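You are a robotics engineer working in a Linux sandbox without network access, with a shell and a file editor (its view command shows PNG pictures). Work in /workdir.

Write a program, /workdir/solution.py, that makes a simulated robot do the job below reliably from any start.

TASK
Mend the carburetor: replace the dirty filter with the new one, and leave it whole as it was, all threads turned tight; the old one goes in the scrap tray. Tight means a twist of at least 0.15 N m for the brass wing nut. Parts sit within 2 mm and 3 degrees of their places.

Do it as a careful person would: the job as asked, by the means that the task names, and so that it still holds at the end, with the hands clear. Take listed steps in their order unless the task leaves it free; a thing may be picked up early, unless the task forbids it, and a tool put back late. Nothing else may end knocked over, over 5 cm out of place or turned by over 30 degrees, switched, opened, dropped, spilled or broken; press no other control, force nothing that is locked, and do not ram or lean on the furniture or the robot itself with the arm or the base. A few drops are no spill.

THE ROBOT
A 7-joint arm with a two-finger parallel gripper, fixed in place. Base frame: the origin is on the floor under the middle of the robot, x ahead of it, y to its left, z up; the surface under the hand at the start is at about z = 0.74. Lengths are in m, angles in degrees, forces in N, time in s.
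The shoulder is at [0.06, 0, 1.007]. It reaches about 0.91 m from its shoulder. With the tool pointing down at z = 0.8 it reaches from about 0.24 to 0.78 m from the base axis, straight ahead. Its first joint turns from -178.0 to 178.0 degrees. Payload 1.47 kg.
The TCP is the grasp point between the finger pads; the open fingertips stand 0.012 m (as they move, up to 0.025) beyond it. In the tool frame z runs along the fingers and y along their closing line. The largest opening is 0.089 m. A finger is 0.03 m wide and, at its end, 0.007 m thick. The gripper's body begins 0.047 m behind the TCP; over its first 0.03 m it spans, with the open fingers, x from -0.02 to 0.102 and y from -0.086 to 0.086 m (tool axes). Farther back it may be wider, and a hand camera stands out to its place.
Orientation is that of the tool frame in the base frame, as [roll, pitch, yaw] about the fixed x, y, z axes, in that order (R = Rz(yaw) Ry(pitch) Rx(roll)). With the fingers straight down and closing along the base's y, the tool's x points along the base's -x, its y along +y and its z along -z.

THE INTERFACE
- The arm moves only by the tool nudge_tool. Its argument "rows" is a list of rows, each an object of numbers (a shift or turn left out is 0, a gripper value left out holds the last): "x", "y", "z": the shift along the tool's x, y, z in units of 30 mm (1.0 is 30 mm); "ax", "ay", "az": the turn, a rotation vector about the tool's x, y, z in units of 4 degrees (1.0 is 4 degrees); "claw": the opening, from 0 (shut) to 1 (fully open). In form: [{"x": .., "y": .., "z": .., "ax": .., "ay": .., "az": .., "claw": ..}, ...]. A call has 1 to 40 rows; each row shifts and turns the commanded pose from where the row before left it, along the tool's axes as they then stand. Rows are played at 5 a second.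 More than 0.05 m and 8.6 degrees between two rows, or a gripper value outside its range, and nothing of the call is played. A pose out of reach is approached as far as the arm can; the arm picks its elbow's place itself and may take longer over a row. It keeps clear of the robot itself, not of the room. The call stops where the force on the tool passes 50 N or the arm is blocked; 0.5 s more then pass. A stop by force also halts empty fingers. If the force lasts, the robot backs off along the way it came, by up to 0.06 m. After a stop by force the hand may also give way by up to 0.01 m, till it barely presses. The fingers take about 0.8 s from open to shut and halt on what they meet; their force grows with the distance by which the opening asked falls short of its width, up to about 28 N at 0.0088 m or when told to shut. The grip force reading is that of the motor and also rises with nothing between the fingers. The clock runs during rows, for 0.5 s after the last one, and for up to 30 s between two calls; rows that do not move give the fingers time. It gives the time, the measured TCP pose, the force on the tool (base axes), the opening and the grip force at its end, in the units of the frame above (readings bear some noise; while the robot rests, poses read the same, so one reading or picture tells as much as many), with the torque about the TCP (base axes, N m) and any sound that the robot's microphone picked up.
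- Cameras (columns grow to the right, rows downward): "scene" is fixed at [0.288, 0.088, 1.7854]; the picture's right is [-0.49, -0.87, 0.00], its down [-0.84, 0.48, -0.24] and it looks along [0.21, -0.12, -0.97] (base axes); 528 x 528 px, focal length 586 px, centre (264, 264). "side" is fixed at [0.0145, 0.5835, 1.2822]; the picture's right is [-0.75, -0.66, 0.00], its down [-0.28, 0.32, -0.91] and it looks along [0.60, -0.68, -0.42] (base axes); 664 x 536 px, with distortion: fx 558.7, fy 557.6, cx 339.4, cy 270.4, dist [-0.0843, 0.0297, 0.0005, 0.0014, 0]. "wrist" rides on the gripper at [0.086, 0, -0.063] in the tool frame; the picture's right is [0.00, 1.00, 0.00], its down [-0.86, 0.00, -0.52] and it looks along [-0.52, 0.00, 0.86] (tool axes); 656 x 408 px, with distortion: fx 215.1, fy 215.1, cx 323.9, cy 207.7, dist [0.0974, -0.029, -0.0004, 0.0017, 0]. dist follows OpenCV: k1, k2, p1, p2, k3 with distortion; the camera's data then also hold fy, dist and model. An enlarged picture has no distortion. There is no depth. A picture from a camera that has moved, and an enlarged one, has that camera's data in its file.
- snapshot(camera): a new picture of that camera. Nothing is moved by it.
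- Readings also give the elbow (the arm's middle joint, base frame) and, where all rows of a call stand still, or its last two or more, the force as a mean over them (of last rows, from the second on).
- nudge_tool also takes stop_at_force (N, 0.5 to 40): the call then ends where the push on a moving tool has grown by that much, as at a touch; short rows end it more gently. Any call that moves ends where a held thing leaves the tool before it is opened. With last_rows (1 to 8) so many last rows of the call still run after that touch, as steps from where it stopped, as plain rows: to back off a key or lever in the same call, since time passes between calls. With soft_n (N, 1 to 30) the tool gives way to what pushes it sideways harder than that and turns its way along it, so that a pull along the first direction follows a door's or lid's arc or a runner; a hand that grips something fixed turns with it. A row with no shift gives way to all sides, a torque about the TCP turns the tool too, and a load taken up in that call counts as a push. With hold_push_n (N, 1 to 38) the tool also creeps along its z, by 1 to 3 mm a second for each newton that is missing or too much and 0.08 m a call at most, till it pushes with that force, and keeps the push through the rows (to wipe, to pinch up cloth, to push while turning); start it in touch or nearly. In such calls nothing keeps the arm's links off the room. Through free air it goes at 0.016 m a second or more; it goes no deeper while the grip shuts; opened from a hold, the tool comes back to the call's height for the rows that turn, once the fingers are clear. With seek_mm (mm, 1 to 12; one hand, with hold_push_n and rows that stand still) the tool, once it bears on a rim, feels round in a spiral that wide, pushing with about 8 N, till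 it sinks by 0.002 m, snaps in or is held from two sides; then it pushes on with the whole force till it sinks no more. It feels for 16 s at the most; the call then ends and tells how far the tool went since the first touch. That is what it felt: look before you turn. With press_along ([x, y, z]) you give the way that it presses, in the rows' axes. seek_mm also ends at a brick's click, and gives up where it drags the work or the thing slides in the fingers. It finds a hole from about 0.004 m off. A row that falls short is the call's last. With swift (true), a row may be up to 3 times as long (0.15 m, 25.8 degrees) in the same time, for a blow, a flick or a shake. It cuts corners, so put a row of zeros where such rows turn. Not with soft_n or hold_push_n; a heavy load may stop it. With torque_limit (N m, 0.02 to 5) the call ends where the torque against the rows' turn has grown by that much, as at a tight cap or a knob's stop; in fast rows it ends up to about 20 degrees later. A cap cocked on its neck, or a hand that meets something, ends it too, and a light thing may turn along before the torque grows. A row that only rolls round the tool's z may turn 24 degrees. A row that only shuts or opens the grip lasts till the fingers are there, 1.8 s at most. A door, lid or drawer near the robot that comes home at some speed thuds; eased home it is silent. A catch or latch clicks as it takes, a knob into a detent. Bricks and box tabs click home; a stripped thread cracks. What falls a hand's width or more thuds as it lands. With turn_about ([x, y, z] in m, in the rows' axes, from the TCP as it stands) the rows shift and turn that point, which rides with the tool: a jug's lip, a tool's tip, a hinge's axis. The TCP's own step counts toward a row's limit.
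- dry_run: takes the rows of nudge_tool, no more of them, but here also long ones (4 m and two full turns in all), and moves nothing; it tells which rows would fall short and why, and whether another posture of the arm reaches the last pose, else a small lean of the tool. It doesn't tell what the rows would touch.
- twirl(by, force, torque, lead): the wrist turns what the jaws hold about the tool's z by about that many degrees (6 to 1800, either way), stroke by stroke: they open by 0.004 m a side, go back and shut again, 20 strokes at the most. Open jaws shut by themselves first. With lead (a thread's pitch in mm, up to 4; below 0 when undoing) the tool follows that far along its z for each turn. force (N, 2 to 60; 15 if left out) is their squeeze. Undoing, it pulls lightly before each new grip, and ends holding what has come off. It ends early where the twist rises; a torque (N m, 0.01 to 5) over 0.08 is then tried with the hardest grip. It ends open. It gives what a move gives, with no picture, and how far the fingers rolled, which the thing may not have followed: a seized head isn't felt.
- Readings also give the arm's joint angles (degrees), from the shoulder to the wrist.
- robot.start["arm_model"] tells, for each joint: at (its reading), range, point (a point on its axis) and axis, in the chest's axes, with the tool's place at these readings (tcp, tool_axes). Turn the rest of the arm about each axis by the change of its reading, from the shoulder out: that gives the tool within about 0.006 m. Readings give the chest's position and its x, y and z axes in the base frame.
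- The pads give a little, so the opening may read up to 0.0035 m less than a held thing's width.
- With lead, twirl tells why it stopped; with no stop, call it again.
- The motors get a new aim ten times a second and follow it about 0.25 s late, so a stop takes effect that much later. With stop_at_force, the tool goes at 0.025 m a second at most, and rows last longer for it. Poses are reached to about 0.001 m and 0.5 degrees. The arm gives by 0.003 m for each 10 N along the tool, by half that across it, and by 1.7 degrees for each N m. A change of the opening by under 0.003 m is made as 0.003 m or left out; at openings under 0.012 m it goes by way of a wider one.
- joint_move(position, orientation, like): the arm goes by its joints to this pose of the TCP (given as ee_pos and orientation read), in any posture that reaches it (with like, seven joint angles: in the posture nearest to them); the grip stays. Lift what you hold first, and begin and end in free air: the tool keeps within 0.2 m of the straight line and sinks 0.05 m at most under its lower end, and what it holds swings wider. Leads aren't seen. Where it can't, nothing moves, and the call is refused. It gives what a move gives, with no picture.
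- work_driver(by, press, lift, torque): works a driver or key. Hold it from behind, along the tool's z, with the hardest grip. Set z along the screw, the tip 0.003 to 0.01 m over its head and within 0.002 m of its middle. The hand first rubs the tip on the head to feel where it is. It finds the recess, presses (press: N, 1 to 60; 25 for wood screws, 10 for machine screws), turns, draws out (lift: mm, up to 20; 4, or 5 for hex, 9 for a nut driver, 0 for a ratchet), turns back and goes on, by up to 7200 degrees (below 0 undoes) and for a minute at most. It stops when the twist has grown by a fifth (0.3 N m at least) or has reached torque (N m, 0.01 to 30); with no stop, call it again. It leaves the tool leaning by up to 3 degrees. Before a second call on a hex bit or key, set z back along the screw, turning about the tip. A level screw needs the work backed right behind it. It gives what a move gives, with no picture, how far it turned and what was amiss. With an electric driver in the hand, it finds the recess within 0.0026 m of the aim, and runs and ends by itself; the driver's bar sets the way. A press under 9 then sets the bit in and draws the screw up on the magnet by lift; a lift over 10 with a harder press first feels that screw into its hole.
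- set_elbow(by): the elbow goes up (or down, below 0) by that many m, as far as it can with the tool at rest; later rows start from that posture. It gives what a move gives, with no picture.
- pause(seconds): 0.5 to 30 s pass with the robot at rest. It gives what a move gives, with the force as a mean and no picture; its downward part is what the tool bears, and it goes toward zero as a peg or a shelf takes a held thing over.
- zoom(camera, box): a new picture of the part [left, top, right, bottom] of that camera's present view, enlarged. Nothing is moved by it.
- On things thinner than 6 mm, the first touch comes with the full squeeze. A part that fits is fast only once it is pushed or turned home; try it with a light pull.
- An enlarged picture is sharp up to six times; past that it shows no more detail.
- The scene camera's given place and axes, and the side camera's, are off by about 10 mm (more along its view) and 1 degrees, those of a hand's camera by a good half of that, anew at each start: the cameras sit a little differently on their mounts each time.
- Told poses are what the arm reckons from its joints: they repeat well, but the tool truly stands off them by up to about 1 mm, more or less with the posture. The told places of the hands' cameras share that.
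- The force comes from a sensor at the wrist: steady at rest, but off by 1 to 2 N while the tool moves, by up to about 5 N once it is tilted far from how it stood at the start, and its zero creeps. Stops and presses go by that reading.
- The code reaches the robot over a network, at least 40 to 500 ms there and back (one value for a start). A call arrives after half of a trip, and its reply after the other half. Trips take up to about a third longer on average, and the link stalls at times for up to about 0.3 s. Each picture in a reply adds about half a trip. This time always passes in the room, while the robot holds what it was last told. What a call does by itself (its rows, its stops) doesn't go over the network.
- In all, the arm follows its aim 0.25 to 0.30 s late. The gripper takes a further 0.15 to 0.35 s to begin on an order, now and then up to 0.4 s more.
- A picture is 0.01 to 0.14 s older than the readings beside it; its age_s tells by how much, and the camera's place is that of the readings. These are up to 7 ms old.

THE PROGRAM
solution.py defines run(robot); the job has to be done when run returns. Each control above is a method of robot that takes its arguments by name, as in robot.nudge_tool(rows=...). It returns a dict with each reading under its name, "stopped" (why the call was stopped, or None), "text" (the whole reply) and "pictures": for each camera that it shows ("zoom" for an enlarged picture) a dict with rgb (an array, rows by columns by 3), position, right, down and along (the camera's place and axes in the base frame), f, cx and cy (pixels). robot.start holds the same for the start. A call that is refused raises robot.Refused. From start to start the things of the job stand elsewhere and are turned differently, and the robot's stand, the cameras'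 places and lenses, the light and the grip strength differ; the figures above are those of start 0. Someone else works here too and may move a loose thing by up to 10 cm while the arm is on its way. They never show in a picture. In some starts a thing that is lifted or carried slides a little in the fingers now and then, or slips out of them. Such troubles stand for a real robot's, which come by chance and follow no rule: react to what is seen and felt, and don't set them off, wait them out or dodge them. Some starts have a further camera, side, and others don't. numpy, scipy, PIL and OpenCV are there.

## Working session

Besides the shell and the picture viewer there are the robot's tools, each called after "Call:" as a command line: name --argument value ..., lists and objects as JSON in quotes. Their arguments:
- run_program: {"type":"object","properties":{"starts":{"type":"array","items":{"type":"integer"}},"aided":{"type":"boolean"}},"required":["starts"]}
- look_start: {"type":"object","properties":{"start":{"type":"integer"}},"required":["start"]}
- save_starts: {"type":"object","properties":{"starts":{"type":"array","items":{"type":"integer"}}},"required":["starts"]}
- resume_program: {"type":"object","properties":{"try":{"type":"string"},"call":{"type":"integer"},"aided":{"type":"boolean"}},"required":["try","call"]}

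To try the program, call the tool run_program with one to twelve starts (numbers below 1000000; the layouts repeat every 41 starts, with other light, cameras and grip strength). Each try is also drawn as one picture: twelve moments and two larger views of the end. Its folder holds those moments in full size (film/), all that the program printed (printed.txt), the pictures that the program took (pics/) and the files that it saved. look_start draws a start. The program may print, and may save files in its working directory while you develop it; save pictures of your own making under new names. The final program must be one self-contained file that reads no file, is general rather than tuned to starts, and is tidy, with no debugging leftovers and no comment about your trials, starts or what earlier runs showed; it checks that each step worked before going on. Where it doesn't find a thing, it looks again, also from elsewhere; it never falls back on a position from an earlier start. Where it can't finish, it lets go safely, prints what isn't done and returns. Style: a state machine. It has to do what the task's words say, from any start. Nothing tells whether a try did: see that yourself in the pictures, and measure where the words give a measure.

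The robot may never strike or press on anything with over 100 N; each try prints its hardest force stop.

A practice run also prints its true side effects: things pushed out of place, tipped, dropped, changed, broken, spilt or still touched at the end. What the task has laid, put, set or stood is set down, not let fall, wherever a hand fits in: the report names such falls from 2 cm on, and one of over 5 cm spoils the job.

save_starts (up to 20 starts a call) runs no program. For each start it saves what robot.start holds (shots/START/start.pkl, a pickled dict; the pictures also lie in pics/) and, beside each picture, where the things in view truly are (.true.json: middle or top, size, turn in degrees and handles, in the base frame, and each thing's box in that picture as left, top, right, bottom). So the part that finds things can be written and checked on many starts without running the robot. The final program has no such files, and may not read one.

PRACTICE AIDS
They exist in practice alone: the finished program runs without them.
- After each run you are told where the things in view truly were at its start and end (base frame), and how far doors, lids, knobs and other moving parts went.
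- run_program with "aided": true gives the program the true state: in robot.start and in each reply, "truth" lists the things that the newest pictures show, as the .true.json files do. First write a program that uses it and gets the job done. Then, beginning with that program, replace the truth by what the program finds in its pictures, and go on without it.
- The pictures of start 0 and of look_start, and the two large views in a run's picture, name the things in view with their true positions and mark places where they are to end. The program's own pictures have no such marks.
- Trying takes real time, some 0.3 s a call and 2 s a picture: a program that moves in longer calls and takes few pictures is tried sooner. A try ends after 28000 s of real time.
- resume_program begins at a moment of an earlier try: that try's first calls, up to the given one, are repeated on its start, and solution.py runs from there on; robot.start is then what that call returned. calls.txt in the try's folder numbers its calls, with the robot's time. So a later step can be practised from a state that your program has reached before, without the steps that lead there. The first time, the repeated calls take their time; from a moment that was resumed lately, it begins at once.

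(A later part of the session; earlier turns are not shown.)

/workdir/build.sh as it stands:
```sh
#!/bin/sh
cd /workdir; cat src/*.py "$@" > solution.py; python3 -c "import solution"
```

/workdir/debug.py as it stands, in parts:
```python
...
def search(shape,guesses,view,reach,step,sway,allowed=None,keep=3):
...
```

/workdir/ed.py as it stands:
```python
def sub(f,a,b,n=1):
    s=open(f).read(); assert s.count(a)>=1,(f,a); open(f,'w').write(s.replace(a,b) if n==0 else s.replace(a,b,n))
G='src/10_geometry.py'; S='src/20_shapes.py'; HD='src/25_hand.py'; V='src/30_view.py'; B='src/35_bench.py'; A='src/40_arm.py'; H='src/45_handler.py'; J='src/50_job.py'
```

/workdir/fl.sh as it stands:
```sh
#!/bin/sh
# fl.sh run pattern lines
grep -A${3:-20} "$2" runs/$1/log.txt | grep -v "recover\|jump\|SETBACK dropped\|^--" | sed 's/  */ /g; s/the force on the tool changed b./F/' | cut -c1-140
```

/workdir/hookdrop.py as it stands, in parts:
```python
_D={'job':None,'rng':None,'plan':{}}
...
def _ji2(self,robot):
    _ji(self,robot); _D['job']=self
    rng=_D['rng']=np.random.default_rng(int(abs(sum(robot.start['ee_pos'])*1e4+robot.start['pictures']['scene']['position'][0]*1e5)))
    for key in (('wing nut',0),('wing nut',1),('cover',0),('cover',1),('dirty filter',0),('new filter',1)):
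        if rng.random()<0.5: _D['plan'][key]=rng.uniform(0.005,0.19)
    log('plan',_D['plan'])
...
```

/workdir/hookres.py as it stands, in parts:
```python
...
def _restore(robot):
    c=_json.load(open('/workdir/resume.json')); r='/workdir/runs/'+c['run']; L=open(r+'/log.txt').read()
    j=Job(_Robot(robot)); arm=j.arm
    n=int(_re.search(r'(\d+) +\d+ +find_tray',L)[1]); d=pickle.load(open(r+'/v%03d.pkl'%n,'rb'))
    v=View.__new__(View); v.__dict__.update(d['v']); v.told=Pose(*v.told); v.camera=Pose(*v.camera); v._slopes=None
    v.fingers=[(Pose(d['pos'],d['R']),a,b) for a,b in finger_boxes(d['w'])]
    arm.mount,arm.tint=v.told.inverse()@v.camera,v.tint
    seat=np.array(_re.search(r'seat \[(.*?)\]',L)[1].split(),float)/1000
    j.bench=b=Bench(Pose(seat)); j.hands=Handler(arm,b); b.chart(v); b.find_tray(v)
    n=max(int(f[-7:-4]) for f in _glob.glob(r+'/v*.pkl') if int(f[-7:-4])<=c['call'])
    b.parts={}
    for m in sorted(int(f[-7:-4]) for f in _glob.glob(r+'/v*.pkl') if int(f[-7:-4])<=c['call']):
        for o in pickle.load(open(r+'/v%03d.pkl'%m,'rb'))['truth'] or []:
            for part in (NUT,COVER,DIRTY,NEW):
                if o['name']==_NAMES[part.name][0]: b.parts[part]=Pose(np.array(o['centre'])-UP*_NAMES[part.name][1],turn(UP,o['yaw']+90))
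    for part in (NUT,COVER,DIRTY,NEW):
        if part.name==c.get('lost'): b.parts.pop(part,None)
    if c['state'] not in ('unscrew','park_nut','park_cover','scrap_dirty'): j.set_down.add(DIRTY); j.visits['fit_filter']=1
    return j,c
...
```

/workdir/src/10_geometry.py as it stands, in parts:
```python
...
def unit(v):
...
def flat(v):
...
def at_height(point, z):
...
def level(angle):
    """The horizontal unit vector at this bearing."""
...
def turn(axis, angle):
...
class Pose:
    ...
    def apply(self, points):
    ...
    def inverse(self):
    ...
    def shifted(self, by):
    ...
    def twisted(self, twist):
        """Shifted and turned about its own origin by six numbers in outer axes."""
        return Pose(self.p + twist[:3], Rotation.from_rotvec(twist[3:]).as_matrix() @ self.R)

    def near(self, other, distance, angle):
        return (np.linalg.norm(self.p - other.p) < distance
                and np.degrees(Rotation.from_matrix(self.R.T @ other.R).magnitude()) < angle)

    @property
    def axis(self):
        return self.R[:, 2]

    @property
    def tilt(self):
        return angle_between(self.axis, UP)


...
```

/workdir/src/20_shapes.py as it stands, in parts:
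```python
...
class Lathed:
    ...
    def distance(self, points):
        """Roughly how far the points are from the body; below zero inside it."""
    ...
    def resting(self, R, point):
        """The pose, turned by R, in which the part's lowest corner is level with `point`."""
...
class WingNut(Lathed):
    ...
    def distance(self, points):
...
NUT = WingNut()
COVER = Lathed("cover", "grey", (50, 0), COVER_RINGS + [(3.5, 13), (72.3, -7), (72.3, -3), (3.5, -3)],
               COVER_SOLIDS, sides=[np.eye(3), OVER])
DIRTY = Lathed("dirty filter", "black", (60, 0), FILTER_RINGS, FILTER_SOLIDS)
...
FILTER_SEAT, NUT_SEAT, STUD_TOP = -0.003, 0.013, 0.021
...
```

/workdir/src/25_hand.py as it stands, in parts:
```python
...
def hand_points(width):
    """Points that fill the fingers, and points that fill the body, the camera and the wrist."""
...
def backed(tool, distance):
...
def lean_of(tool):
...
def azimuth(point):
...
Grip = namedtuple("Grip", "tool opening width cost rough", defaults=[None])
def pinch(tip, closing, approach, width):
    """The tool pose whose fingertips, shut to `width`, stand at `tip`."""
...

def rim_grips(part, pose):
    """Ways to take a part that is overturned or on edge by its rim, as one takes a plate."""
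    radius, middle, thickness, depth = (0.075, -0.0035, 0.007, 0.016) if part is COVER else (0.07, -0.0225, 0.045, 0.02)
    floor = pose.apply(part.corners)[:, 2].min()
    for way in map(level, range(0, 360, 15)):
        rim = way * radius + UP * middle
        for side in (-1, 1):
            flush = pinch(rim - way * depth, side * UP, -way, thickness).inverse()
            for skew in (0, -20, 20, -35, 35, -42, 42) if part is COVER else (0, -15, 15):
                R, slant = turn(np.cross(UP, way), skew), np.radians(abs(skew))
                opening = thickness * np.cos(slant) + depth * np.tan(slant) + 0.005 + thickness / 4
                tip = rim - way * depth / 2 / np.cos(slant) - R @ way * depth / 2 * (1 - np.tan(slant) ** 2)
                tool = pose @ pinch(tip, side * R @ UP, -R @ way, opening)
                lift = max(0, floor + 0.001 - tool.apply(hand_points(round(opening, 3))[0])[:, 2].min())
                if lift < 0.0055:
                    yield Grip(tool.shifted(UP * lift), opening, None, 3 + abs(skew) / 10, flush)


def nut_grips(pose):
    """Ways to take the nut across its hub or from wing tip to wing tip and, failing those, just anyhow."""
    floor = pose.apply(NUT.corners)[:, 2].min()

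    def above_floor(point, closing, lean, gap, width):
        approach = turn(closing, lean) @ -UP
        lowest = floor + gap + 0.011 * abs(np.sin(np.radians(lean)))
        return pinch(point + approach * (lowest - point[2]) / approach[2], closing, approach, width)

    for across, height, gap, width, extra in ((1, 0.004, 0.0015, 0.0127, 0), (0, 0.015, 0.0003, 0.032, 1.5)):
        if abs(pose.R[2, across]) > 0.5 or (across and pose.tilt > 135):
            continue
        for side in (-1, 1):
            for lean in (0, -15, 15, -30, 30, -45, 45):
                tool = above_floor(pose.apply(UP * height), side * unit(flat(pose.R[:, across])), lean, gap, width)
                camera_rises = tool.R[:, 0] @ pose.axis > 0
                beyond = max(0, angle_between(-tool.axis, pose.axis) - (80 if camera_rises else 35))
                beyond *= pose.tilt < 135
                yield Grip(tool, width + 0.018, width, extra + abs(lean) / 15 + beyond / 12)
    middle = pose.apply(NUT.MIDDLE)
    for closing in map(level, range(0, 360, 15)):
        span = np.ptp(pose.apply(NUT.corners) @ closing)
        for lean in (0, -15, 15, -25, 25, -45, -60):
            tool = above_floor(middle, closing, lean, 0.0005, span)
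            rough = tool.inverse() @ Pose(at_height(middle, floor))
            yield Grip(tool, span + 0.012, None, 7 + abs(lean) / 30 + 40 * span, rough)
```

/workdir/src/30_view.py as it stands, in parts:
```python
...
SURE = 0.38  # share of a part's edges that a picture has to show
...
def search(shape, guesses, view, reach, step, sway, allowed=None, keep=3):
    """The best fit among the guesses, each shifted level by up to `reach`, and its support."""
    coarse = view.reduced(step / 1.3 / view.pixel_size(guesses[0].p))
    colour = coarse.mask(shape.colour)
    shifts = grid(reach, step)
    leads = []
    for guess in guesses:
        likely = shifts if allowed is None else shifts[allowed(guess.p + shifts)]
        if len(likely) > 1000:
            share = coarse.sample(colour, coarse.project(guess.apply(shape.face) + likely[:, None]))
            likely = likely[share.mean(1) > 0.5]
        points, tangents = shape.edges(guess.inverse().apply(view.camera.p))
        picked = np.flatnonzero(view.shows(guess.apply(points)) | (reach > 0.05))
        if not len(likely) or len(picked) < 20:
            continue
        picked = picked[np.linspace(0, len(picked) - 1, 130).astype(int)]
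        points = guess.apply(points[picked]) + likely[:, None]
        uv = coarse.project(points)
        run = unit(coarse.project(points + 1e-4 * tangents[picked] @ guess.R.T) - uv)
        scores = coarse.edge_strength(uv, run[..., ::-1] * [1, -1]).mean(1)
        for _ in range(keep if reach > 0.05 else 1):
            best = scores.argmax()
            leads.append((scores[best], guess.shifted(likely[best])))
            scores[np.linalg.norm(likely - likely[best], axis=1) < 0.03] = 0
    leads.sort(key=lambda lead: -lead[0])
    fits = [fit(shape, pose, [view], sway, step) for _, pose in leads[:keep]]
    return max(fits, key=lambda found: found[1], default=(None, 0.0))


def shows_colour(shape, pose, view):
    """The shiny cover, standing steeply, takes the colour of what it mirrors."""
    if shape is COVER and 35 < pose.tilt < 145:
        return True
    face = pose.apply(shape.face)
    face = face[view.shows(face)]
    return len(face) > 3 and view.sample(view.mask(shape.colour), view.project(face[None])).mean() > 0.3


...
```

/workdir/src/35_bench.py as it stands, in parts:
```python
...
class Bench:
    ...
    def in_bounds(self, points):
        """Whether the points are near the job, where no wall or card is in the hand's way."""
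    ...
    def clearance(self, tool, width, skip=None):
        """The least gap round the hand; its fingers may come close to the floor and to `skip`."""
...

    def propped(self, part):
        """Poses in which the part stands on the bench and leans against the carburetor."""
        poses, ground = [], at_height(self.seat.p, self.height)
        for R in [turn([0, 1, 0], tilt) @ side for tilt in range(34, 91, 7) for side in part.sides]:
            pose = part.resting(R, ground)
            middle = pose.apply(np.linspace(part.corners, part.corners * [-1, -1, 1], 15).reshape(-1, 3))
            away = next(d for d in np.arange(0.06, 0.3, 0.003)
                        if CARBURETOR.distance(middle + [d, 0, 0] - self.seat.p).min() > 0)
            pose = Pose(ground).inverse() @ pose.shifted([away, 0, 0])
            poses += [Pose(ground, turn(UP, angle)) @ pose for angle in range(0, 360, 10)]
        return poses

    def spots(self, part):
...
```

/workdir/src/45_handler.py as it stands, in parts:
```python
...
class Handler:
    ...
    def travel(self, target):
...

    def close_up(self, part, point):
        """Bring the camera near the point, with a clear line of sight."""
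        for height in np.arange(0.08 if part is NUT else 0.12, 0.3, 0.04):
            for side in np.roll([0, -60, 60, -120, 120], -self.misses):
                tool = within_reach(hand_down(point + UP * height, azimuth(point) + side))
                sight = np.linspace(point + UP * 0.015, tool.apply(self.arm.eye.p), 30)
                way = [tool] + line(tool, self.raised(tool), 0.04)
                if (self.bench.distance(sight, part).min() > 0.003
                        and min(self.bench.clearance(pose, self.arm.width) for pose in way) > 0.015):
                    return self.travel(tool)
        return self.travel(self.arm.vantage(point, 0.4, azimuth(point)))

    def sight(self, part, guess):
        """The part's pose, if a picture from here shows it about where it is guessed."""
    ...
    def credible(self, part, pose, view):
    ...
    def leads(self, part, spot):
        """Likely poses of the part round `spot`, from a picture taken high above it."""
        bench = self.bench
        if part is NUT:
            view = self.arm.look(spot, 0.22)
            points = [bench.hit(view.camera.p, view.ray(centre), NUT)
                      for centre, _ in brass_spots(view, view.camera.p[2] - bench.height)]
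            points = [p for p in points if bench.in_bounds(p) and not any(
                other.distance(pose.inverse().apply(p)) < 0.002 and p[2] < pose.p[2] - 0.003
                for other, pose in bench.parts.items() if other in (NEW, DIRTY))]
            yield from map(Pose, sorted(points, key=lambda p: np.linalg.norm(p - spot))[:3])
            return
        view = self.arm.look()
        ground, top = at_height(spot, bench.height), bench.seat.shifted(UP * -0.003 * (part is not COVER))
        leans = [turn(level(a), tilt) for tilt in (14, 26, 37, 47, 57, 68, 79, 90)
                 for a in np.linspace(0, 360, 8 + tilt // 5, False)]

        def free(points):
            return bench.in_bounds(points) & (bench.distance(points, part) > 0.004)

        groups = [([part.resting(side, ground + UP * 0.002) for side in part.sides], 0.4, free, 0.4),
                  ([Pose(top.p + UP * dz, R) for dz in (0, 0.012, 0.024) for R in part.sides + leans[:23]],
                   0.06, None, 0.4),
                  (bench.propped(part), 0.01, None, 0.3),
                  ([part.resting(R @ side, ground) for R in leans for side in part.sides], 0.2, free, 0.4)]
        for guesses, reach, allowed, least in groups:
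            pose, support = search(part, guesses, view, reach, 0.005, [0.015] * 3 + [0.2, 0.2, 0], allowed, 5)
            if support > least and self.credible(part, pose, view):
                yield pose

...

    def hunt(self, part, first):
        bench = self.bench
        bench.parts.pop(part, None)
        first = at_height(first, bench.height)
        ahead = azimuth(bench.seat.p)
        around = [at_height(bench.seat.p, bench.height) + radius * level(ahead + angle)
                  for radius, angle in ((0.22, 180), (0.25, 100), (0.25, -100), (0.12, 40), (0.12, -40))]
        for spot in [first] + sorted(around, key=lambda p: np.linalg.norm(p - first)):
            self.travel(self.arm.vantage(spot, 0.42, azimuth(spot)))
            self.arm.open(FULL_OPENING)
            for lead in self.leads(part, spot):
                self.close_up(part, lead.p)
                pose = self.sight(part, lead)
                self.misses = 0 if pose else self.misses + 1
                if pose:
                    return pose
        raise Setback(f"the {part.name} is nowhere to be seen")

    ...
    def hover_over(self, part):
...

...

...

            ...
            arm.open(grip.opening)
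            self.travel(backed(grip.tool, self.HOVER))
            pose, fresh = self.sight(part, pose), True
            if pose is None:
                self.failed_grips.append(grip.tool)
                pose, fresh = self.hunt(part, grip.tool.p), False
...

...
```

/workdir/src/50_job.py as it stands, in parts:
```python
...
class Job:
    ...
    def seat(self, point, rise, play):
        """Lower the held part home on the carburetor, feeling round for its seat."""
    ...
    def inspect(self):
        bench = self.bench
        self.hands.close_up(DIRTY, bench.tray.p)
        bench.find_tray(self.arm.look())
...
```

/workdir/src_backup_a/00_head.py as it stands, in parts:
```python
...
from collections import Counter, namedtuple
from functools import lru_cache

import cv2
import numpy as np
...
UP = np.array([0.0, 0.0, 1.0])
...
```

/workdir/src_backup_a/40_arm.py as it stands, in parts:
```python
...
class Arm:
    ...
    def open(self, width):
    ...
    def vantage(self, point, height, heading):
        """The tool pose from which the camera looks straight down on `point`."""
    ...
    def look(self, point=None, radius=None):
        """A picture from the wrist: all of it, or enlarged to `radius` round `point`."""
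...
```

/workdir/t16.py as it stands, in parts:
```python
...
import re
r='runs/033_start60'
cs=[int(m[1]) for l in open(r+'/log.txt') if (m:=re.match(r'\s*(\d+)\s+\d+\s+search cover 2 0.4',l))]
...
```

```bash
cd /workdir; python3 - <<'E'
from ed import *
sub(B,'''    def propped(self, part):
        """Poses in which the part stands on the bench and leans against the carburetor."""''','''    def propped(self, part, eye):
        """Poses in which the part leans against the carburetor, in good view from `eye`."""''')
sub(B,'''for angle in range(0, 360, 10)]
        return poses
''','''for angle in range(0, 360, 10)]
        return [pose for pose in poses if not pose.edge_on(eye) and flat(pose.p - ground) @ (eye - pose.p) > 0]
''')
sub(G,'''    @property
    def axis(self):''','''    def edge_on(self, eye):
        return abs(self.axis @ unit(eye - self.p)) < 0.3

    @property
    def steep(self):
        return 35 < self.tilt < 145

    @property
    def axis(self):''')
sub(V,'if shape is COVER and 35 < pose.tilt < 145:','if shape is COVER and pose.steep:')
sub(V,'''    """The best fit among the guesses, each shifted level by up to `reach`, and its support."""
''','''    """The best fit among the guesses, each shifted level by up to `reach`, and its support."""
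    if not guesses:
        return None, 0.0
''')
s=open(H).read()
i=s.index('        view = self.arm.look()\n        ground, top'); j=s.index('    def hunt')
s=s[:i]+'''        ground, top = at_height(spot, bench.height), bench.seat.p + UP * FILTER_SEAT * (part is not COVER)
        leans = [turn(level(a), tilt) for tilt in (14, 26, 37, 47, 57, 68, 79, 90)
                 for a in np.linspace(0, 360, 8 + tilt // 5, False)]

        def free(points):
            return bench.in_bounds(points) & (bench.distance(points, part) > 0.004)

        def found(view, guesses, reach, allowed=None, keep=5):
            pose, support = search(part, guesses, view, reach, 0.005, [0.015] * 3 + [0.2, 0.2, 0], allowed, keep)
            return [pose] if support > SURE and self.credible(part, pose, view) else []

        wide = self.arm.look()
        yield from found(wide, [part.resting(side, ground + UP * 0.002) for side in part.sides], 0.4, free)
        self.travel(self.arm.vantage(spot, 0.42, azimuth(spot)))
        near = self.arm.look(bench.seat.p - UP * 0.08, 0.17)
        yield from found(near, [Pose(top + UP * dz, R) for dz in (0, 0.012, 0.024) for R in part.sides + leans[:23]], 0.06)
        yield from found(near, bench.propped(part, near.camera.p), 0.01, keep=20)
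        yield from found(wide, [part.resting(R @ side, ground) for R in leans for side in part.sides], 0.2, free)

    def locate(self, part):
        """Find the part: close to where it was last, else from places all round the job."""
        bench, aim = self.bench, self.arm.aim
        last = bench.parts.get(part)
        pose = None
        if last:
            above = np.linalg.norm(flat(aim.p - last.p)) < 0.07 and 0.03 < aim.p[2] - last.p[2] < 0.15
            if not above or lean_of(aim) > 25 or last.steep:
                self.close_up(part, last)
            pose = self.sight(part, last)
        bench.parts[part] = pose or self.hunt(part, last.p if last else self.lost_at)
        return bench.parts[part]

'''+s[j:]
open(H,'w').write(s)
sub(H,'''        wide = self.arm.look()
        yield from found(wide, [part.resting(side, ground + UP * 0.002) for side in part.sides], 0.4, free)
        self.travel(self.arm.vantage(spot, 0.42, azimuth(spot)))
        near = self.arm.look(bench.seat.p - UP * 0.08, 0.17)
''','''        wide, near = self.arm.look(), self.arm.look(bench.seat.p - UP * 0.08, 0.17)
        yield from found(wide, [part.resting(side, ground + UP * 0.002) for side in part.sides], 0.4, free)
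''')
sub(H,'self.close_up(part, lead.p)','self.close_up(part, lead)')
sub(J,'self.hands.close_up(DIRTY, bench.tray.p)','self.hands.close_up(DIRTY, bench.tray)')
sub(H,'''    def close_up(self, part, point):
        """Bring the camera near the point, with a clear line of sight."""
''','''    def close_up(self, part, pose):
        """Bring the camera near the part, with a clear line of sight."""
        point = pose.p
        if part is not NUT and pose.steep:
            facing = unit(flat(pose.axis)) * np.sign(pose.axis @ flat(point - self.bench.seat.p))
            spot = point + 0.15 * facing - 0.03 * level(azimuth(point))
            return self.travel(self.arm.vantage(spot, 0.3, azimuth(spot)))
''')
sub(H,'''                        and min(self.bench.clearance(pose, self.arm.width) for pose in way) > 0.015):''','''                        and min(self.bench.clearance(step, self.arm.width) for step in way) > 0.015):''')
sub(H,'''            self.travel(backed(grip.tool, self.HOVER))
            pose, fresh''','''            self.travel(backed(grip.tool, self.HOVER))
            if part is not NUT and pose.edge_on(arm.aim.apply(arm.eye.p)):
                return grip
            pose, fresh''')
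sub(HD,'''            for skew in (0, -20, 20, -35, 35, -45, 45) if part is COVER else (0, -15, 15):''','''X''') if False else None
s=open(HD).read()
i=s.index('def rim_grips'); j=s.index('def nut_grips')
s=s[:i]+'''def rim_grips(part, pose):
    """Ways to take a part that is overturned or on edge by its rim, as one takes a plate."""
    radius, middle, thickness, depth = RIMS[part is COVER]
    floor = pose.apply(part.corners)[:, 2].min()
    for heading, side, skew, play in product(range(0, 360, 15), (-1, 1), (0, -20, 20, -35, 35), (0.02, 0.0067)):
        way, slant = level(heading), np.radians(abs(skew))
        rim, R = way * radius + UP * middle, turn(np.cross(UP, way), skew)
        opening = thickness * np.cos(slant) + depth * np.tan(slant) + play
        tip = rim - way * depth / 2 / np.cos(slant) - R @ way * depth / 2 * (1 - np.tan(slant) ** 2)
        tool = pose @ pinch(tip, side * R @ UP, -R @ way, opening)
        lift = max(0, floor + 0.001 - tool.apply(hand_points(round(opening, 3))[0])[:, 2].min())
        if lift < 0.0055:
            flush = pinch(rim - way * depth, side * UP, -way, thickness).inverse()
            yield Grip(tool.shifted(UP * lift), opening, None, 4 + abs(skew) / 10 - 50 * play, flush)


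'''+s[j:]
s=s.replace('RIMS[part is COVER]','(0.075, -0.0035, 0.007, 0.016) if part is COVER else (0.07, -0.0225, 0.045, 0.02)')
open(HD,'w').write(s)
sub('src/00_head.py','from functools import lru_cache\n','from functools import lru_cache\nfrom itertools import product\n')
import json
json.dump(dict(run='033_start60',call=228,state='park_cover',lost='cover',until='scrap_dirty'),open('/workdir/resume.json','w'))
E
python3 t15.py | head -5; ./build.sh debug.py hookres.py
```

```text
[0.43 0.09 0.75]
lean 55 open 23.6 cost 7.2 [ 0.   -3.5  83.62]
   tip r,z 68.7 7.7
   tip r,z 55.1 27.1
   rim y [-9.75 -9.05 -5.36] depth [ 6.3   9.66 12.24]
```

Call:
resume_program --try "runs/033_start60" --call 228 --aided true

```text
start 60: the program ran to its end; ended at 492 s after 85 calls; force stops 0; side effects: none; picture: runs/035_start60/film.png
truly, at the start (base frame, m): new filter middle [0.686, 0.207, 0.762], turned -91.0 degrees; air cleaner cover middle [0.64, -0.03, 0.886], turned -90.0 degrees; brass wing nut middle [0.64, -0.03, 0.905], turned -90.0 degrees; dirty filter middle [0.64, -0.03, 0.858], turned -90.0 degrees; scrap tray top [0.64, -0.29, 0.744], turned -90.0 degrees; scrap tray middle [0.64, -0.29, 0.755], turned -90.0 degrees
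truly, at the end (base frame, m): new filter middle [0.686, 0.207, 0.762], turned -91.0 degrees; air cleaner cover middle [0.5, 0.15, 0.75], turned -76.0 degrees; brass wing nut middle [0.519, -0.042, 0.749], turned -159.0 degrees; dirty filter middle [0.641, -0.031, 0.858], turned -90.0 degrees; scrap tray top [0.64, -0.29, 0.744], turned -90.0 degrees
Done: the new filter is in and the wing nut is tight (0.00 N m).
```

```bash
cd /workdir; r=$(ls runs | tail -1); ./fl.sh $r FIND_CARB 45
```

```text
(no output)
```

```bash
cd /workdir; ./fl.sh 035_start60 PARK_COVER 45 | cut -c1-125 | head -40
```

```text
 2 350 PARK_COVER
 2 350 hunt cover 
 7 355 search cover 2 0.4 sup 0.33 [1027.1 45.6 758.8] tilt 178.4 yaw 0 | err [447.2 -10.4 -56.2] ttilt 69 (0.2s)
 7 355 search cover 75 0.06 sup 0.45 [640.3 -29.7 864.6] tilt 1.2 yaw 0 | err [ 60.3 -85.7 55.6] ttilt 69 (1.3s)
 7 355 search cover 0 0.01 sup 0.00 None (0.0s)
 7 355 search cover 288 0.2 sup 0.39 [ 730.3 -222.8 806.2] tilt 75.2 yaw 8 | err [ 153.2 -278.6 -5. ] ttilt 69 (6.8s)
 10 368 search cover 3 0.02 sup 0.09 [ 730.4 -228.5 813.8] tilt 75.0 yaw 6 | err [ 153.3 -284.3 2.6] ttilt 69 (0.1s)
 10 368 search cover 3 0.02 sup 0.10 [ 727.4 -227.6 811.6] tilt 104.9 yaw 12 | err [ 144.5 -283.8 -1.2] ttilt 69 (0.1s)
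 15 374 search cover 2 0.4 sup 0.27 [1012. 1.4 768.2] tilt 173.2 yaw -0 | err [431.7 -54.8 -46.7] ttilt 69 (0.3s)
 15 374 search cover 75 0.06 sup 0.35 [645.8 -25.5 862.5] tilt 23.1 yaw -5 | err [ 66.7 -80.8 53.3] ttilt 69 (1.2s)
 15 374 search cover 59 0.01 sup 0.19 [692.3 26.4 805.8] tilt 74.9 yaw 66 | err [114.6 -27.8 -5.4] ttilt 69 (0.8s)
 15 374 search cover 288 0.2 sup 0.48 [ 641.5 -139.8 813.7] tilt 99.8 yaw 35 | err [ 59.3 -193.8 1.2] ttilt 69 (6.4s)
 18 386 search cover 3 0.02 sup 0.12 [ 654.7 -141.4 807.7] tilt 99.9 yaw 35 | err [ 72.5 -195.4 -4.8] ttilt 69 (0.1s)
 18 386 search cover 3 0.02 sup 0.10 [ 661. -118.5 807.2] tilt 80.9 yaw 36 | err [ 83.2 -176.5 -4.3] ttilt 69 (0.1s)
 23 390 search cover 2 0.4 sup 0.57 [604. 1.8 754.3] tilt 179.0 yaw -0 | err [ 24. -54.3 -60.7] ttilt 69 (0.3s)
 23 390 search cover 75 0.06 sup 0.19 [674.6 -34.5 897.1] tilt 19.6 yaw 1 | err [ 95.1 -91.4 87.9] ttilt 69 (1.3s)
 23 390 search cover 55 0.01 sup 0.17 [735. -73.7 805. ] tilt 122.1 yaw -19 | err [ 152.9 -128.2 -8.6] ttilt 69 (0.8s)
 23 390 search cover 288 0.2 sup 0.42 [ 818.3 -175.3 814.6] tilt 78.5 yaw -60 | err [ 241.2 -230.9 3.2] ttilt 69 (7.1s)
 26 404 search cover 3 0.02 sup 0.09 [ 823.1 -178.5 809.8] tilt 79.1 yaw -62 | err [ 246. -234.1 -1.6] ttilt 69 (0.1s)
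 26 404 search cover 3 0.02 sup 0.14 [ 816.6 -181. 821.7] tilt 101.5 yaw -58 | err [ 233.7 -237.4 9.1] ttilt 69 (0.1s)
 31 411 search cover 2 0.4 sup 0.49 [730.6 -35.6 756.7] tilt 178.4 yaw -0 | err [150.5 -91.6 -58.3] ttilt 69 (0.2s)
 35 417 search cover 3 0.02 sup 0.14 [715.4 -53.3 765.8] tilt 178.0 yaw -0 | err [ 135.5 -109.4 -49.2] ttilt 69 (0.1s)
 35 417 search cover 3 0.02 sup 0.10 [710.7 -55.9 756.1] tilt 6.3 yaw -0 | err [ 130.9 -111.7 -52.9] ttilt 69 (0.1s)
 35 417 search cover 75 0.06 sup 0.34 [636.2 -32. 867.1] tilt 164.5 yaw -1 | err [ 56.9 -87.6 52.2] ttilt 69 (1.2s)
 35 417 search cover 187 0.01 sup 0.52 [580.2 53.8 812.1] tilt 68.9 yaw 155 | err [-1.5 0. 1.2] ttilt 69 (1.0s)
 39 426 search cover 3 0.02 sup 0.62 [581. 55.1 811.9] tilt 68.7 yaw 155 | err [-0.6 1.3 1. ] ttilt 69 (0.1s)
 39 426 search cover 3 0.02 sup 0.35 [584.5 49.9 810.5] tilt 111.9 yaw 155 | err [ 6.1 -8.3 -2.6] ttilt 69 (0.1s)
 39 426 pick cover
 47 438 search cover 3 0.02 sup 0.64 [582.5 54.4 812. ] tilt 68.9 yaw 156 | err [0.8 0.7 1.1] ttilt 69 (0.1s)
 47 438 search cover 3 0.02 sup 0.30 [585.5 51.3 810.9] tilt 110.4 yaw 150 | err [ 7.2 -7. -2.2] ttilt 69 (0.1s)
 49 438 hover_over tool [568.2 74.2 821.4] head 14 lean 69 open 62 cost -0.7 rough False
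 61 454 search cover 12 0.012 sup 0.62 [582.8 54.3 811.9] tilt 68.7 yaw 154 | err [1.2 0.5 1. ] ttilt 69 (0.3s)
 61 454 measure_grip [ 0.5 -0.1 26. ] lean 0.0 w 41.6
 64 462 park
 74 474 search cover 12 0.012 sup 0.64 [500.5 149.3 808.5] tilt 0.5 yaw 149 | err [0.5 0.2 0.5] ttilt 1 (0.2s)
 74 474 measure_grip [ 0.5 0.7 25. ] lean 0.0 w 41.6
 78 483 stop 16: F[499.8 150.6 772.7] F [0.1, -0.1, -2.2] T 0.0
 78 483 lower [500.3 150.2 740.7] head 0 slack 0 -> -0.3 mm F [ 0.1 -0.1 -2.2]
 81 487 PARK_COVER
 83 488 search cover 3 0.02 sup 0.66 [500.2 150.1 747.5] tilt 0.1 yaw 149 | err [0.2 0.1 0.5] ttilt 0 (0.1s)
```

```bash
cd /workdir; python3 - <<'E'
from ed import *
sub(H,'''        yield from found(wide, [part.resting(R @ side, ground) for R in leans for side in part.sides], 0.2, free)
''','''        leaning = [part.resting(R @ side, ground) for R in leans for side in part.sides]
        yield from found(wide, [pose for pose in leaning if part is not COVER or not pose.edge_on(wide.camera.p)],
                         0.2, free)
''')
sub('hookdrop.py','rng.random()<0.5: _D[\'plan\'][key]=rng.uniform(0.005,0.19)','rng.random()<0.6: _D[\'plan\'][key]=rng.uniform(0.003,0.15)')
E
./build.sh debug.py hookdrop.py
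```

```text
(no output)
```

Call:
run_program --starts '[61,62,63,64,65,66,67,68,69,87]' --aided true

```text
start 61: the program ran to its end; ended at 1370 s after 884 calls; force stops 0; side effects: air new was dropped, not set down; air cover was dropped, not set down; air old was dropped, not set down; picture: runs/036_start61/film.png
truly, at the start (base frame, m): new filter middle [0.626, 0.287, 0.762], turned -133.0 degrees; air cleaner cover middle [0.69, 0.07, 0.886], turned -90.0 degrees; brass wing nut middle [0.69, 0.07, 0.905], turned -90.0 degrees; dirty filter middle [0.69, 0.07, 0.858], turned -90.0 degrees; scrap tray top [0.69, -0.19, 0.744], turned -90.0 degrees
truly, at the end (base frame, m): new filter middle [0.691, 0.07, 0.858], turned -172.0 degrees; air cleaner cover middle [0.691, 0.07, 0.886], turned -108.0 degrees; brass wing nut middle [0.69, 0.07, 0.905], turned -72.0 degrees; dirty filter middle [0.69, -0.186, 0.766], turned -166.0 degrees; scrap tray top [0.69, -0.19, 0.744], turned -90.0 degrees; scrap tray middle [0.69, -0.19, 0.755], turned -90.0 degrees
forced drop ('cover', 0) 133 mm
While taking the cover off: dropped
forced drop ('dirty filter', 0) 146 mm
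While putting the dirty filter in the scrap tray: dropped
forced drop ('new filter', 1) 114 mm
While fitting the new filter: dropped
forced drop ('wing nut', 1) 116 mm
While starting the wing nut on its stud: dropped
While starting the wing nut on its stud: the fingers missed the wing nut
While starting the wing nut on its stud: stopped in row 6: the held thing left the tool
While starting the wing nut on its stud: the fingers missed the wing nut
Done: the new filter is in and the wing nut is tight (0.30 N m).

start 62: the program ran to its end; ended at 1338 s after 674 calls; force stops 0; side effects: none; picture: runs/036_start62/film.png
truly, at the start (base frame, m): new filter middle [0.464, 0.199, 0.762], turned -140.0 degrees; air cleaner cover middle [0.64, -0.03, 0.886], turned -90.0 degrees; brass wing nut middle [0.64, -0.03, 0.905], turned -90.0 degrees; dirty filter middle [0.64, -0.03, 0.858], turned -90.0 degrees; scrap tray top [0.64, -0.29, 0.744], turned -90.0 degrees
truly, at the end (base frame, m): new filter middle [0.64, -0.031, 0.858], turned -155.0 degrees; air cleaner cover middle [0.64, -0.03, 0.886], turned -91.0 degrees; brass wing nut middle [0.64, -0.03, 0.905], turned -90.0 degrees; dirty filter middle [0.64, -0.287, 0.766], turned -120.0 degrees; scrap tray top [0.64, -0.29, 0.744], turned -90.0 degrees; scrap tray middle [0.64, -0.29, 0.755], turned -90.0 degrees
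forced drop ('wing nut', 0) 37 mm
While putting the wing nut aside: dropped
forced drop ('new filter', 1) 18 mm
While fitting the new filter: dropped
While putting the cover back: stopped in row 1: the held thing left the tool
Done: the new filter is in and the wing nut is tight (0.29 N m).

start 63: the program ran to its end; ended at 1055 s after 625 calls; force stops 0; side effects: air old was dropped, not set down; air cover was dropped, not set down; air new was dropped, not set down; picture: runs/036_start63/film.png
truly, at the start (base frame, m): new filter middle [0.542, 0.227, 0.762], turned -134.0 degrees; air cleaner cover middle [0.59, 0.07, 0.886], turned -90.0 degrees; brass wing nut middle [0.59, 0.07, 0.905], turned -90.0 degrees; dirty filter middle [0.59, 0.07, 0.858], turned -90.0 degrees; scrap tray top [0.59, -0.19, 0.744], turned -90.0 degrees
truly, at the end (base frame, m): 
forced drop ('dirty filter', 0) 108 mm
While putting the dirty filter in the scrap tray: dropped
forced drop ('new filter', 1) 58 mm
While fitting the new filter: dropped
While fitting the new filter: stopped in row 4: the held thing left the tool
While putting the cover back: stopped in row 4: the held thing left the tool
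forced drop ('cover', 1) 142 mm
While putting the cover back: dropped
While putting the cover back: a pose is out of reach
While putting the cover back: a pose is out of reach
While putting the cover back: a pose is out of reach
While putting the cover back: a pose is out of reach
While putting the cover back: a pose is out of reach
While putting the cover back: a pose is out of reach
While putting the cover back: a pose is out of reach
While putting the cover back: a pose is out of reach
Stopped: a pose is out of reach. Not done: putting the cover back; starting the wing nut on its stud; tightening the wing nut; the final check

start 64: the program ran to its end; ended at 455 s after 313 calls; force stops 0; side effects: none; picture: runs/036_start64/film.png
truly, at the start (base frame, m): new filter middle [0.641, 0.288, 0.762], turned 46.0 degrees; air cleaner cover middle [0.69, 0.07, 0.886], turned -90.0 degrees; brass wing nut middle [0.69, 0.07, 0.905], turned -90.0 degrees; dirty filter middle [0.69, 0.07, 0.858], turned -90.0 degrees; scrap tray top [0.69, -0.19, 0.744], turned -90.0 degrees
truly, at the end (base frame, m): new filter middle [0.641, 0.288, 0.762], turned 46.0 degrees; air cleaner cover middle [0.69, 0.07, 0.886], turned -90.0 degrees; brass wing nut middle [0.442, 0.069, 0.749], turned 141.0 degrees; dirty filter middle [0.69, 0.07, 0.858], turned -90.0 degrees; scrap tray top [0.69, -0.19, 0.744], turned -90.0 degrees
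forced drop ('wing nut', 0) 5 mm
While putting the wing nut aside: dropped
While putting the wing nut aside: a pose is out of reach
Also: a pose is out of reach
While putting the wing nut aside: a pose is out of reach
Also: a pose is out of reach
While putting the wing nut aside: a pose is out of reach
Also: a pose is out of reach
While putting the wing nut aside: a pose is out of reach
Also: a pose is out of reach
While putting the wing nut aside: a pose is out of reach
Also: a pose is out of reach
While putting the wing nut aside: a pose is out of reach
Also: a pose is out of reach
While putting the wing nut aside: a pose is out of reach
Also: a pose is out of reach
While putting the wing nut aside: a pose is out of reach
Also: a pose is out of reach
While putting the wing nut aside: a pose is out of reach
Also: a pose is out of reach
Also: a pose is out of reach
Stopped: a pose is out of reach. Not done: putting the wing nut aside; taking the cover off; putting the dirty filter in the scrap tray; fitting the new filter; putting the cover back; starting the wing nut on its stud; tightening the wing nut; the final check

start 65: the program ran to its end; ended at 1439 s after 879 calls; force stops 0; side effects: air cover was dropped, not set down; air old was dropped, not set down; picture: runs/036_start65/film.png
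truly, at the start (base frame, m): new filter middle [0.484, 0.163, 0.762], turned 166.0 degrees; air cleaner cover middle [0.64, 0.07, 0.886], turned -90.0 degrees; brass wing nut middle [0.64, 0.07, 0.905], turned -90.0 degrees; dirty filter middle [0.64, 0.07, 0.858], turned -90.0 degrees; scrap tray top [0.64, -0.19, 0.744], turned -90.0 degrees
truly, at the end (base frame, m): new filter middle [0.64, 0.071, 0.858], turned 144.0 degrees; air cleaner cover middle [0.64, 0.071, 0.886], turned -125.0 degrees; brass wing nut middle [0.64, 0.07, 0.905], turned 99.0 degrees; dirty filter middle [0.641, -0.185, 0.766], turned -114.0 degrees; scrap tray top [0.64, -0.19, 0.744], turned -90.0 degrees; scrap tray middle [0.64, -0.19, 0.755], turned -90.0 degrees
forced drop ('cover', 0) 103 mm
While taking the cover off: dropped
forced drop ('dirty filter', 0) 91 mm
While putting the dirty filter in the scrap tray: dropped
forced drop ('new filter', 1) 15 mm
While fitting the new filter: dropped
forced drop ('cover', 1) 91 mm
While putting the cover back: dropped
While putting the cover back: stopped in row 6: the held thing left the tool
forced drop ('wing nut', 1) 93 mm
While starting the wing nut on its stud: dropped
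Done: the new filter is in and the wing nut is tight (0.26 N m).

start 66: the program ran to its end; ended at 1273 s after 714 calls; force stops 0; side effects: none; picture: runs/036_start66/film.png
truly, at the start (base frame, m): new filter middle [0.62, 0.205, 0.762], turned -46.0 degrees; air cleaner cover middle [0.59, 0.02, 0.886], turned -90.0 degrees; brass wing nut middle [0.59, 0.02, 0.905], turned -90.0 degrees; dirty filter middle [0.59, 0.02, 0.858], turned -90.0 degrees; scrap tray top [0.59, -0.24, 0.744], turned -90.0 degrees
truly, at the end (base frame, m): new filter middle [0.591, 0.02, 0.858], turned -62.0 degrees; air cleaner cover middle [0.59, 0.02, 0.886], turned 142.0 degrees; brass wing nut middle [0.59, 0.02, 0.905], turned 94.0 degrees; dirty filter middle [0.59, -0.237, 0.766], turned -127.0 degrees; scrap tray top [0.59, -0.24, 0.744], turned -90.0 degrees; scrap tray middle [0.59, -0.24, 0.755], turned -90.0 degrees
forced drop ('dirty filter', 0) 32 mm
While putting the dirty filter in the scrap tray: dropped
forced drop ('cover', 1) 63 mm
While putting the cover back: dropped
forced drop ('wing nut', 1) 57 mm
While starting the wing nut on its stud: dropped
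While starting the wing nut on its stud: there is no room for the hand
Done: the new filter is in and the wing nut is tight (0.26 N m).

start 67: the program ran to its end; ended at 1289 s after 736 calls; force stops 0; side effects: none; picture: runs/036_start67/film.png
truly, at the start (base frame, m): new filter middle [0.593, 0.332, 0.762], turned -118.0 degrees; air cleaner cover middle [0.59, 0.12, 0.886], turned -90.0 degrees; brass wing nut middle [0.59, 0.12, 0.905], turned -90.0 degrees; dirty filter middle [0.59, 0.12, 0.858], turned -90.0 degrees; scrap tray top [0.59, -0.14, 0.744], turned -90.0 degrees; scrap tray middle [0.59, -0.14, 0.755], turned -90.0 degrees
truly, at the end (base frame, m): new filter middle [0.591, 0.121, 0.858], turned -132.0 degrees; air cleaner cover middle [0.591, 0.12, 0.886], turned -91.0 degrees; brass wing nut middle [0.501, 0.153, 0.746], turned 105.0 degrees; dirty filter middle [0.59, -0.137, 0.766], turned -144.0 degrees; scrap tray top [0.59, -0.14, 0.744], turned -90.0 degrees
forced drop ('cover', 0) 135 mm
While taking the cover off: dropped
forced drop ('dirty filter', 0) 45 mm
While putting the dirty filter in the scrap tray: dropped
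forced drop ('cover', 1) 35 mm
While putting the cover back: dropped
forced drop ('wing nut', 1) 117 mm
While starting the wing nut on its stud: dropped
While starting the wing nut on its stud: the fingers met something on the way to the wing nut
While starting the wing nut on its stud: the fingers met something on the way to the wing nut
While starting the wing nut on its stud: the fingers met something on the way to the wing nut
While starting the wing nut on its stud: the fingers met something on the way to the wing nut
While starting the wing nut on its stud: the fingers met something on the way to the wing nut
While starting the wing nut on its stud: the fingers met something on the way to the wing nut
While starting the wing nut on its stud: the fingers met something on the way to the wing nut
While starting the wing nut on its stud: the fingers met something on the way to the wing nut
While starting the wing nut on its stud: the fingers met something on the way to the wing nut
Stopped: the fingers met something on the way to the wing nut. Not done: starting the wing nut on its stud; tightening the wing nut; the final check

start 68: the program ran to its end; ended at 1022 s after 645 calls; force stops 0; side effects: none; picture: runs/036_start68/film.png
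truly, at the start (base frame, m): new filter middle [0.658, 0.303, 0.762], turned -176.0 degrees; air cleaner cover middle [0.69, 0.02, 0.886], turned -90.0 degrees; brass wing nut middle [0.69, 0.02, 0.905], turned -90.0 degrees; dirty filter middle [0.69, 0.02, 0.858], turned -90.0 degrees; scrap tray top [0.69, -0.24, 0.744], turned -90.0 degrees
truly, at the end (base frame, m): new filter middle [0.691, 0.02, 0.858], turned -139.0 degrees; air cleaner cover middle [0.691, 0.02, 0.886], turned -90.0 degrees; brass wing nut middle [0.69, 0.02, 0.905], turned -83.0 degrees; dirty filter middle [0.691, -0.237, 0.766], turned -135.0 degrees; scrap tray top [0.69, -0.24, 0.744], turned -90.0 degrees
forced drop ('wing nut', 0) 125 mm
While putting the wing nut aside: dropped
forced drop ('new filter', 1) 59 mm
While fitting the new filter: dropped
While starting the wing nut on its stud: the fingers missed the wing nut
Done: the new filter is in and the wing nut is tight (0.28 N m).

start 69: the program ran to its end; ended at 1513 s after 817 calls; force stops 0; side effects: none; picture: runs/036_start69/film.png
truly, at the start (base frame, m): new filter middle [0.645, 0.222, 0.762], turned 19.0 degrees; air cleaner cover middle [0.64, -0.03, 0.886], turned -90.0 degrees; brass wing nut middle [0.64, -0.03, 0.905], turned -90.0 degrees; dirty filter middle [0.64, -0.03, 0.858], turned -90.0 degrees; scrap tray top [0.64, -0.29, 0.744], turned -90.0 degrees
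truly, at the end (base frame, m): new filter middle [0.641, -0.031, 0.858], turned -7.0 degrees; air cleaner cover middle [0.641, -0.03, 0.886], turned -91.0 degrees; brass wing nut middle [0.573, -0.034, 0.889], turned 178.0 degrees; dirty filter middle [0.641, -0.286, 0.766], turned -142.0 degrees; scrap tray top [0.64, -0.29, 0.744], turned -90.0 degrees
forced drop ('wing nut', 0) 147 mm
While putting the wing nut aside: dropped
forced drop ('dirty filter', 0) 11 mm
While putting the dirty filter in the scrap tray: dropped
forced drop ('new filter', 1) 7 mm
While fitting the new filter: dropped
forced drop ('cover', 1) 140 mm
While putting the cover back: dropped
forced drop ('wing nut', 1) 27 mm
While starting the wing nut on its stud: dropped
While starting the wing nut on its stud: the wing nut does not stay where it was seen
While starting the wing nut on its stud: the wing nut does not stay where it was seen
While starting the wing nut on its stud: the wing nut does not stay where it was seen
While starting the wing nut on its stud: the wing nut does not stay where it was seen
While starting the wing nut on its stud: the wing nut does not stay where it was seen
While starting the wing nut on its stud: the wing nut does not stay where it was seen
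While starting the wing nut on its stud: the wing nut does not stay where it was seen
While starting the wing nut on its stud: the wing nut does not stay where it was seen
While starting the wing nut on its stud: the wing nut does not stay where it was seen
Stopped: the wing nut does not stay where it was seen. Not done: starting the wing nut on its stud; tightening the wing nut; the final check

start 87: the program ran to its end; ended at 1245 s after 705 calls; force stops 0; side effects: none; picture: runs/036_start87/film.png
truly, at the start (base frame, m): new filter middle [0.59, -0.044, 0.762], turned 34.0 degrees; air cleaner cover middle [0.573, -0.332, 0.886], turned -135.0 degrees; brass wing nut middle [0.573, -0.332, 0.905], turned -135.0 degrees; dirty filter middle [0.573, -0.332, 0.858], turned -135.0 degrees; scrap tray top [0.389, -0.516, 0.744], turned -135.0 degrees; scrap tray middle [0.389, -0.516, 0.755], turned -135.0 degrees
truly, at the end (base frame, m): 
forced drop ('wing nut', 0) 16 mm
While putting the wing nut aside: dropped
forced drop ('cover', 0) 11 mm
While taking the cover off: dropped
forced drop ('dirty filter', 0) 65 mm
While putting the dirty filter in the scrap tray: dropped
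Done: the new filter is in and the wing nut is tight (0.27 N m).
```

```bash
cd /workdir; for s in 61 63 65 67 69; do echo == $s; grep "FORCED\|heard\| lower \|left the tool" runs/036_start$s/log.txt | grep -v SETBACK | sed 's/  */ /g; s/F \[.*//; s/head [0-9]* //' | cut -c1-75 | tr '\n' '|'; echo; done
```

```text
== 61
186 314 lower [470.3 91.5 740. ] slack 0 -> -1.3 mm |213 352 FORCED DROP ('cover', 0) 133 mm|214 353 heard thud|283 459 lower [470.3 -88.5 740. ] slack 0 -> 0.0 mm |312 498 FORCED DROP ('dirty filter', 0) 146 mm|364 568 lower [ 690.3 -184.5 744. ] slack 0 -> -0.5 mm |395 611 FORCED DROP ('new filter', 1) 114 mm|455 689 lower [690.3 71.5 835. ] slack 0 -> -0.7 mm |498 746 lower [690.3 71.5 876. ] slack 0 -> -0.5 mm |526 786 FORCED DROP ('wing nut', 1) 116 mm|527 788 heard thud|595 885 heard thud|595 885 stop 6: the held thing left the tool; th [460.2 54.9 958.1] |663 996 lower [470.3 51.5 740. ] slack 30 -> -0.1 mm |710 1066 lower [640.6 65.9 883. ] slack 0 -> -0.5 mm |730 1088 lower [690.3 71.5 902.5] slack 0 -> -0.7 mm |
== 63
178 337 lower [371. 89.8 740.3] slack 0 -> 0.0 mm |224 410 lower [391. -90.2 740.3] slack 0 -> -0.6 mm |253 455 FORCED DROP ('dirty filter', 0) 108 mm|254 456 heard thud|309 544 lower [ 591. -186.2 744.3] slack 0 -> -1.2 mm |336 588 FORCED DROP ('new filter', 1) 58 mm|372 642 stop 4: the held thing left the tool; th [461.4 310.5 905.8] |425 720 lower [591. 69.8 835.3] slack 0 -> -0.5 mm |453 762 stop 4: the held thing left the tool; th [391.1 -90.2 901.1] |486 812 FORCED DROP ('cover', 1) 142 mm|487 814 heard thud|
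== 65
174 316 lower [440.6 -28.9 740.4] slack 0 -> -1.6 mm |197 352 FORCED DROP ('cover', 0) 103 mm|254 438 lower [440.6 351.1 740.4] slack 30 -> 4.6 mm |297 500 FORCED DROP ('dirty filter', 0) 91 mm|351 578 lower [ 640.6 -184.9 744.4] slack 0 -> -1.4 mm |392 636 FORCED DROP ('new filter', 1) 15 mm|438 701 lower [640.6 71.1 835.4] slack 0 -> 0.3 mm |463 740 FORCED DROP ('cover', 1) 91 mm|512 821 lower [580.6 331.1 740.4] slack 20 -> -18.7 mm |548 875 heard thud|548 875 stop 6: the held thing left the tool; th [589.1 320.4 965.1] |599 945 lower [640.6 71.1 876.4] slack 0 -> -0.8 mm |627 988 FORCED DROP ('wing nut', 1) 93 mm|628 990 heard thud|677 1068 lower [440.6 -28.9 740.4] slack 0 -> 1.6 mm |716 1136 lower [590.9 65. 883.4] slack 0 -> -1.6 mm |732 1154 lower [640.6 71.1 902.9] slack 0 -> -0.1 mm |
== 67
190 370 lower [370.7 139.3 740.5] slack 0 -> -1.3 mm |217 416 FORCED DROP ('cover', 0) 135 mm|218 417 heard thud|289 539 lower [390.7 -40.7 740.5] slack 0 -> -0.6 mm |318 586 FORCED DROP ('dirty filter', 0) 45 mm|371 670 lower [ 590.7 -136.7 744.5] slack 0 -> -0.8 mm |409 736 lower [590.7 119.3 835.5] slack 0 -> -1.2 mm |435 780 FORCED DROP ('cover', 1) 35 mm|492 870 lower [590.7 119.3 876.5] slack 0 -> 1.0 mm |520 918 FORCED DROP ('wing nut', 1) 117 mm|521 920 heard thud|
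== 69
173 350 FORCED DROP ('wing nut', 0) 147 mm|174 352 heard thud|227 442 lower [499.2 150.2 740.6] slack 0 -> -0.2 mm |256 492 FORCED DROP ('dirty filter', 0) 11 mm|309 583 lower [ 639.2 -285.8 744.6] slack 0 -> -1.1 mm |340 638 FORCED DROP ('new filter', 1) 7 mm|391 722 lower [639.2 -29.8 835.6] slack 0 -> -1.1 mm |417 766 FORCED DROP ('cover', 1) 140 mm|418 767 heard thud|471 864 lower [639.2 -29.8 876.6] slack 0 -> -0.7 mm |519 948 lower [419.2 -49.8 740.6] slack 0 -> 0.4 mm |559 1019 lower [589.3 -27.2 883.6] slack 0 -> -1.0 mm |562 1023 FORCED DROP ('wing nut', 1) 27 mm|
```

```bash
cd /workdir; ./fl.sh 036_start63 "FORCED DROP ('cover" 9 | cut -c1-420; grep -m1 SHORT runs/036_start63/log.txt | cut -c1-700; echo; ./fl.sh 036_start64 "FORCED" 22; grep -m1 SHORT runs/036_start64/log.txt | cut -c1-700
```

```text
486 812 FORCED DROP ('cover', 1) 142 mm
487 814 heard thud
493 823 FIT_COVER
493 823 hunt cover 
498 828 search cover 2 0.4 sup 0.54 [639.4 108.4 757.2] tilt 177.9 yaw 0 (0.2s)
502 836 search cover 3 0.02 sup 0.08 [646.7 89.2 757.7] tilt 179.2 yaw 0 (0.1s)
502 836 search cover 3 0.02 sup 0.11 [637.1 108.3 757. ] tilt 2.4 yaw 0 (0.1s)
502 836 search cover 75 0.06 sup 0.35 [590.6 68.9 862.3] tilt 168.1 yaw -1 (1.2s)
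504  844   SHORT aim [128.6 -26.4 999. ] head -21 lean 31 at [207.8  -6.6 990.2] head -15 t: 843.5

173 272 FORCED DROP ('wing nut', 0) 5 mm
174 273 heard thud
180 280 PARK_NUT
180 280 hunt wing nut 
188 291 sight_nut None
205 310 sight_nut [576.3 94.7 751.3] tilt 124.3 yaw 174 | err [ 1.9 -0.3 0.5] ttilt 122
205 310 pick wing nut
212 323 sight_nut [575.1 94.9 750.8] tilt 123.4 yaw 175 | err [ 0.7 -0. 0.1] ttilt 122
212 323 hover_over tool [570.2 102.2 767.6] head 165 lean 15 open 33 cost 7.6 rough True
218 333 stop 11: F[570. 102. 767.9] F [-0.4, 0.1, 0.4] T 0.0
221 336 measure_grip [ 1.7 0. 27.9] lean 15.0 w 9.2
222 340 park
232 354 measure_grip [ 1.7 0. 27.9] lean 15.0 w 9.2
239 364 stop 10: F[475.3 54.5 771.5] F [0.0, 0.0, 0.5] T -0.02
239 364 lower [470.8 50.5 740.2] head 45 slack 0 -> 3.8 mm F [0. 0. 0.5]
244 369 sight_nut [466.8 51.6 746.7] tilt 88.5 yaw -135 | err [1.8 0.6 1. ] ttilt 90
244 369 pick wing nut
250 379 sight_nut [466.7 50.7 746.7] tilt 88.2 yaw -135 | err [ 1.7 -0.2 1. ] ttilt 90
250 379 hover_over tool [477.3 40.2 764.9] head -45 lean 0 open 50 cost 1.5 rough False
262 395 search wing nut 21 0.006 sup 0.54 [466. 52.3 744.9] tilt 89.4 yaw -136 | err [-0. 1.3 -1. ] ttilt 90 (0.3s)
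262 395 measure_grip [-15.3 -0.4 18.3] lean 89.4 w 33.3
276  419   SHORT aim [149.3  15.1 952.4] head -30 lean 59 at [334.7  46.3 869.7] head -30 t: 418.7
```

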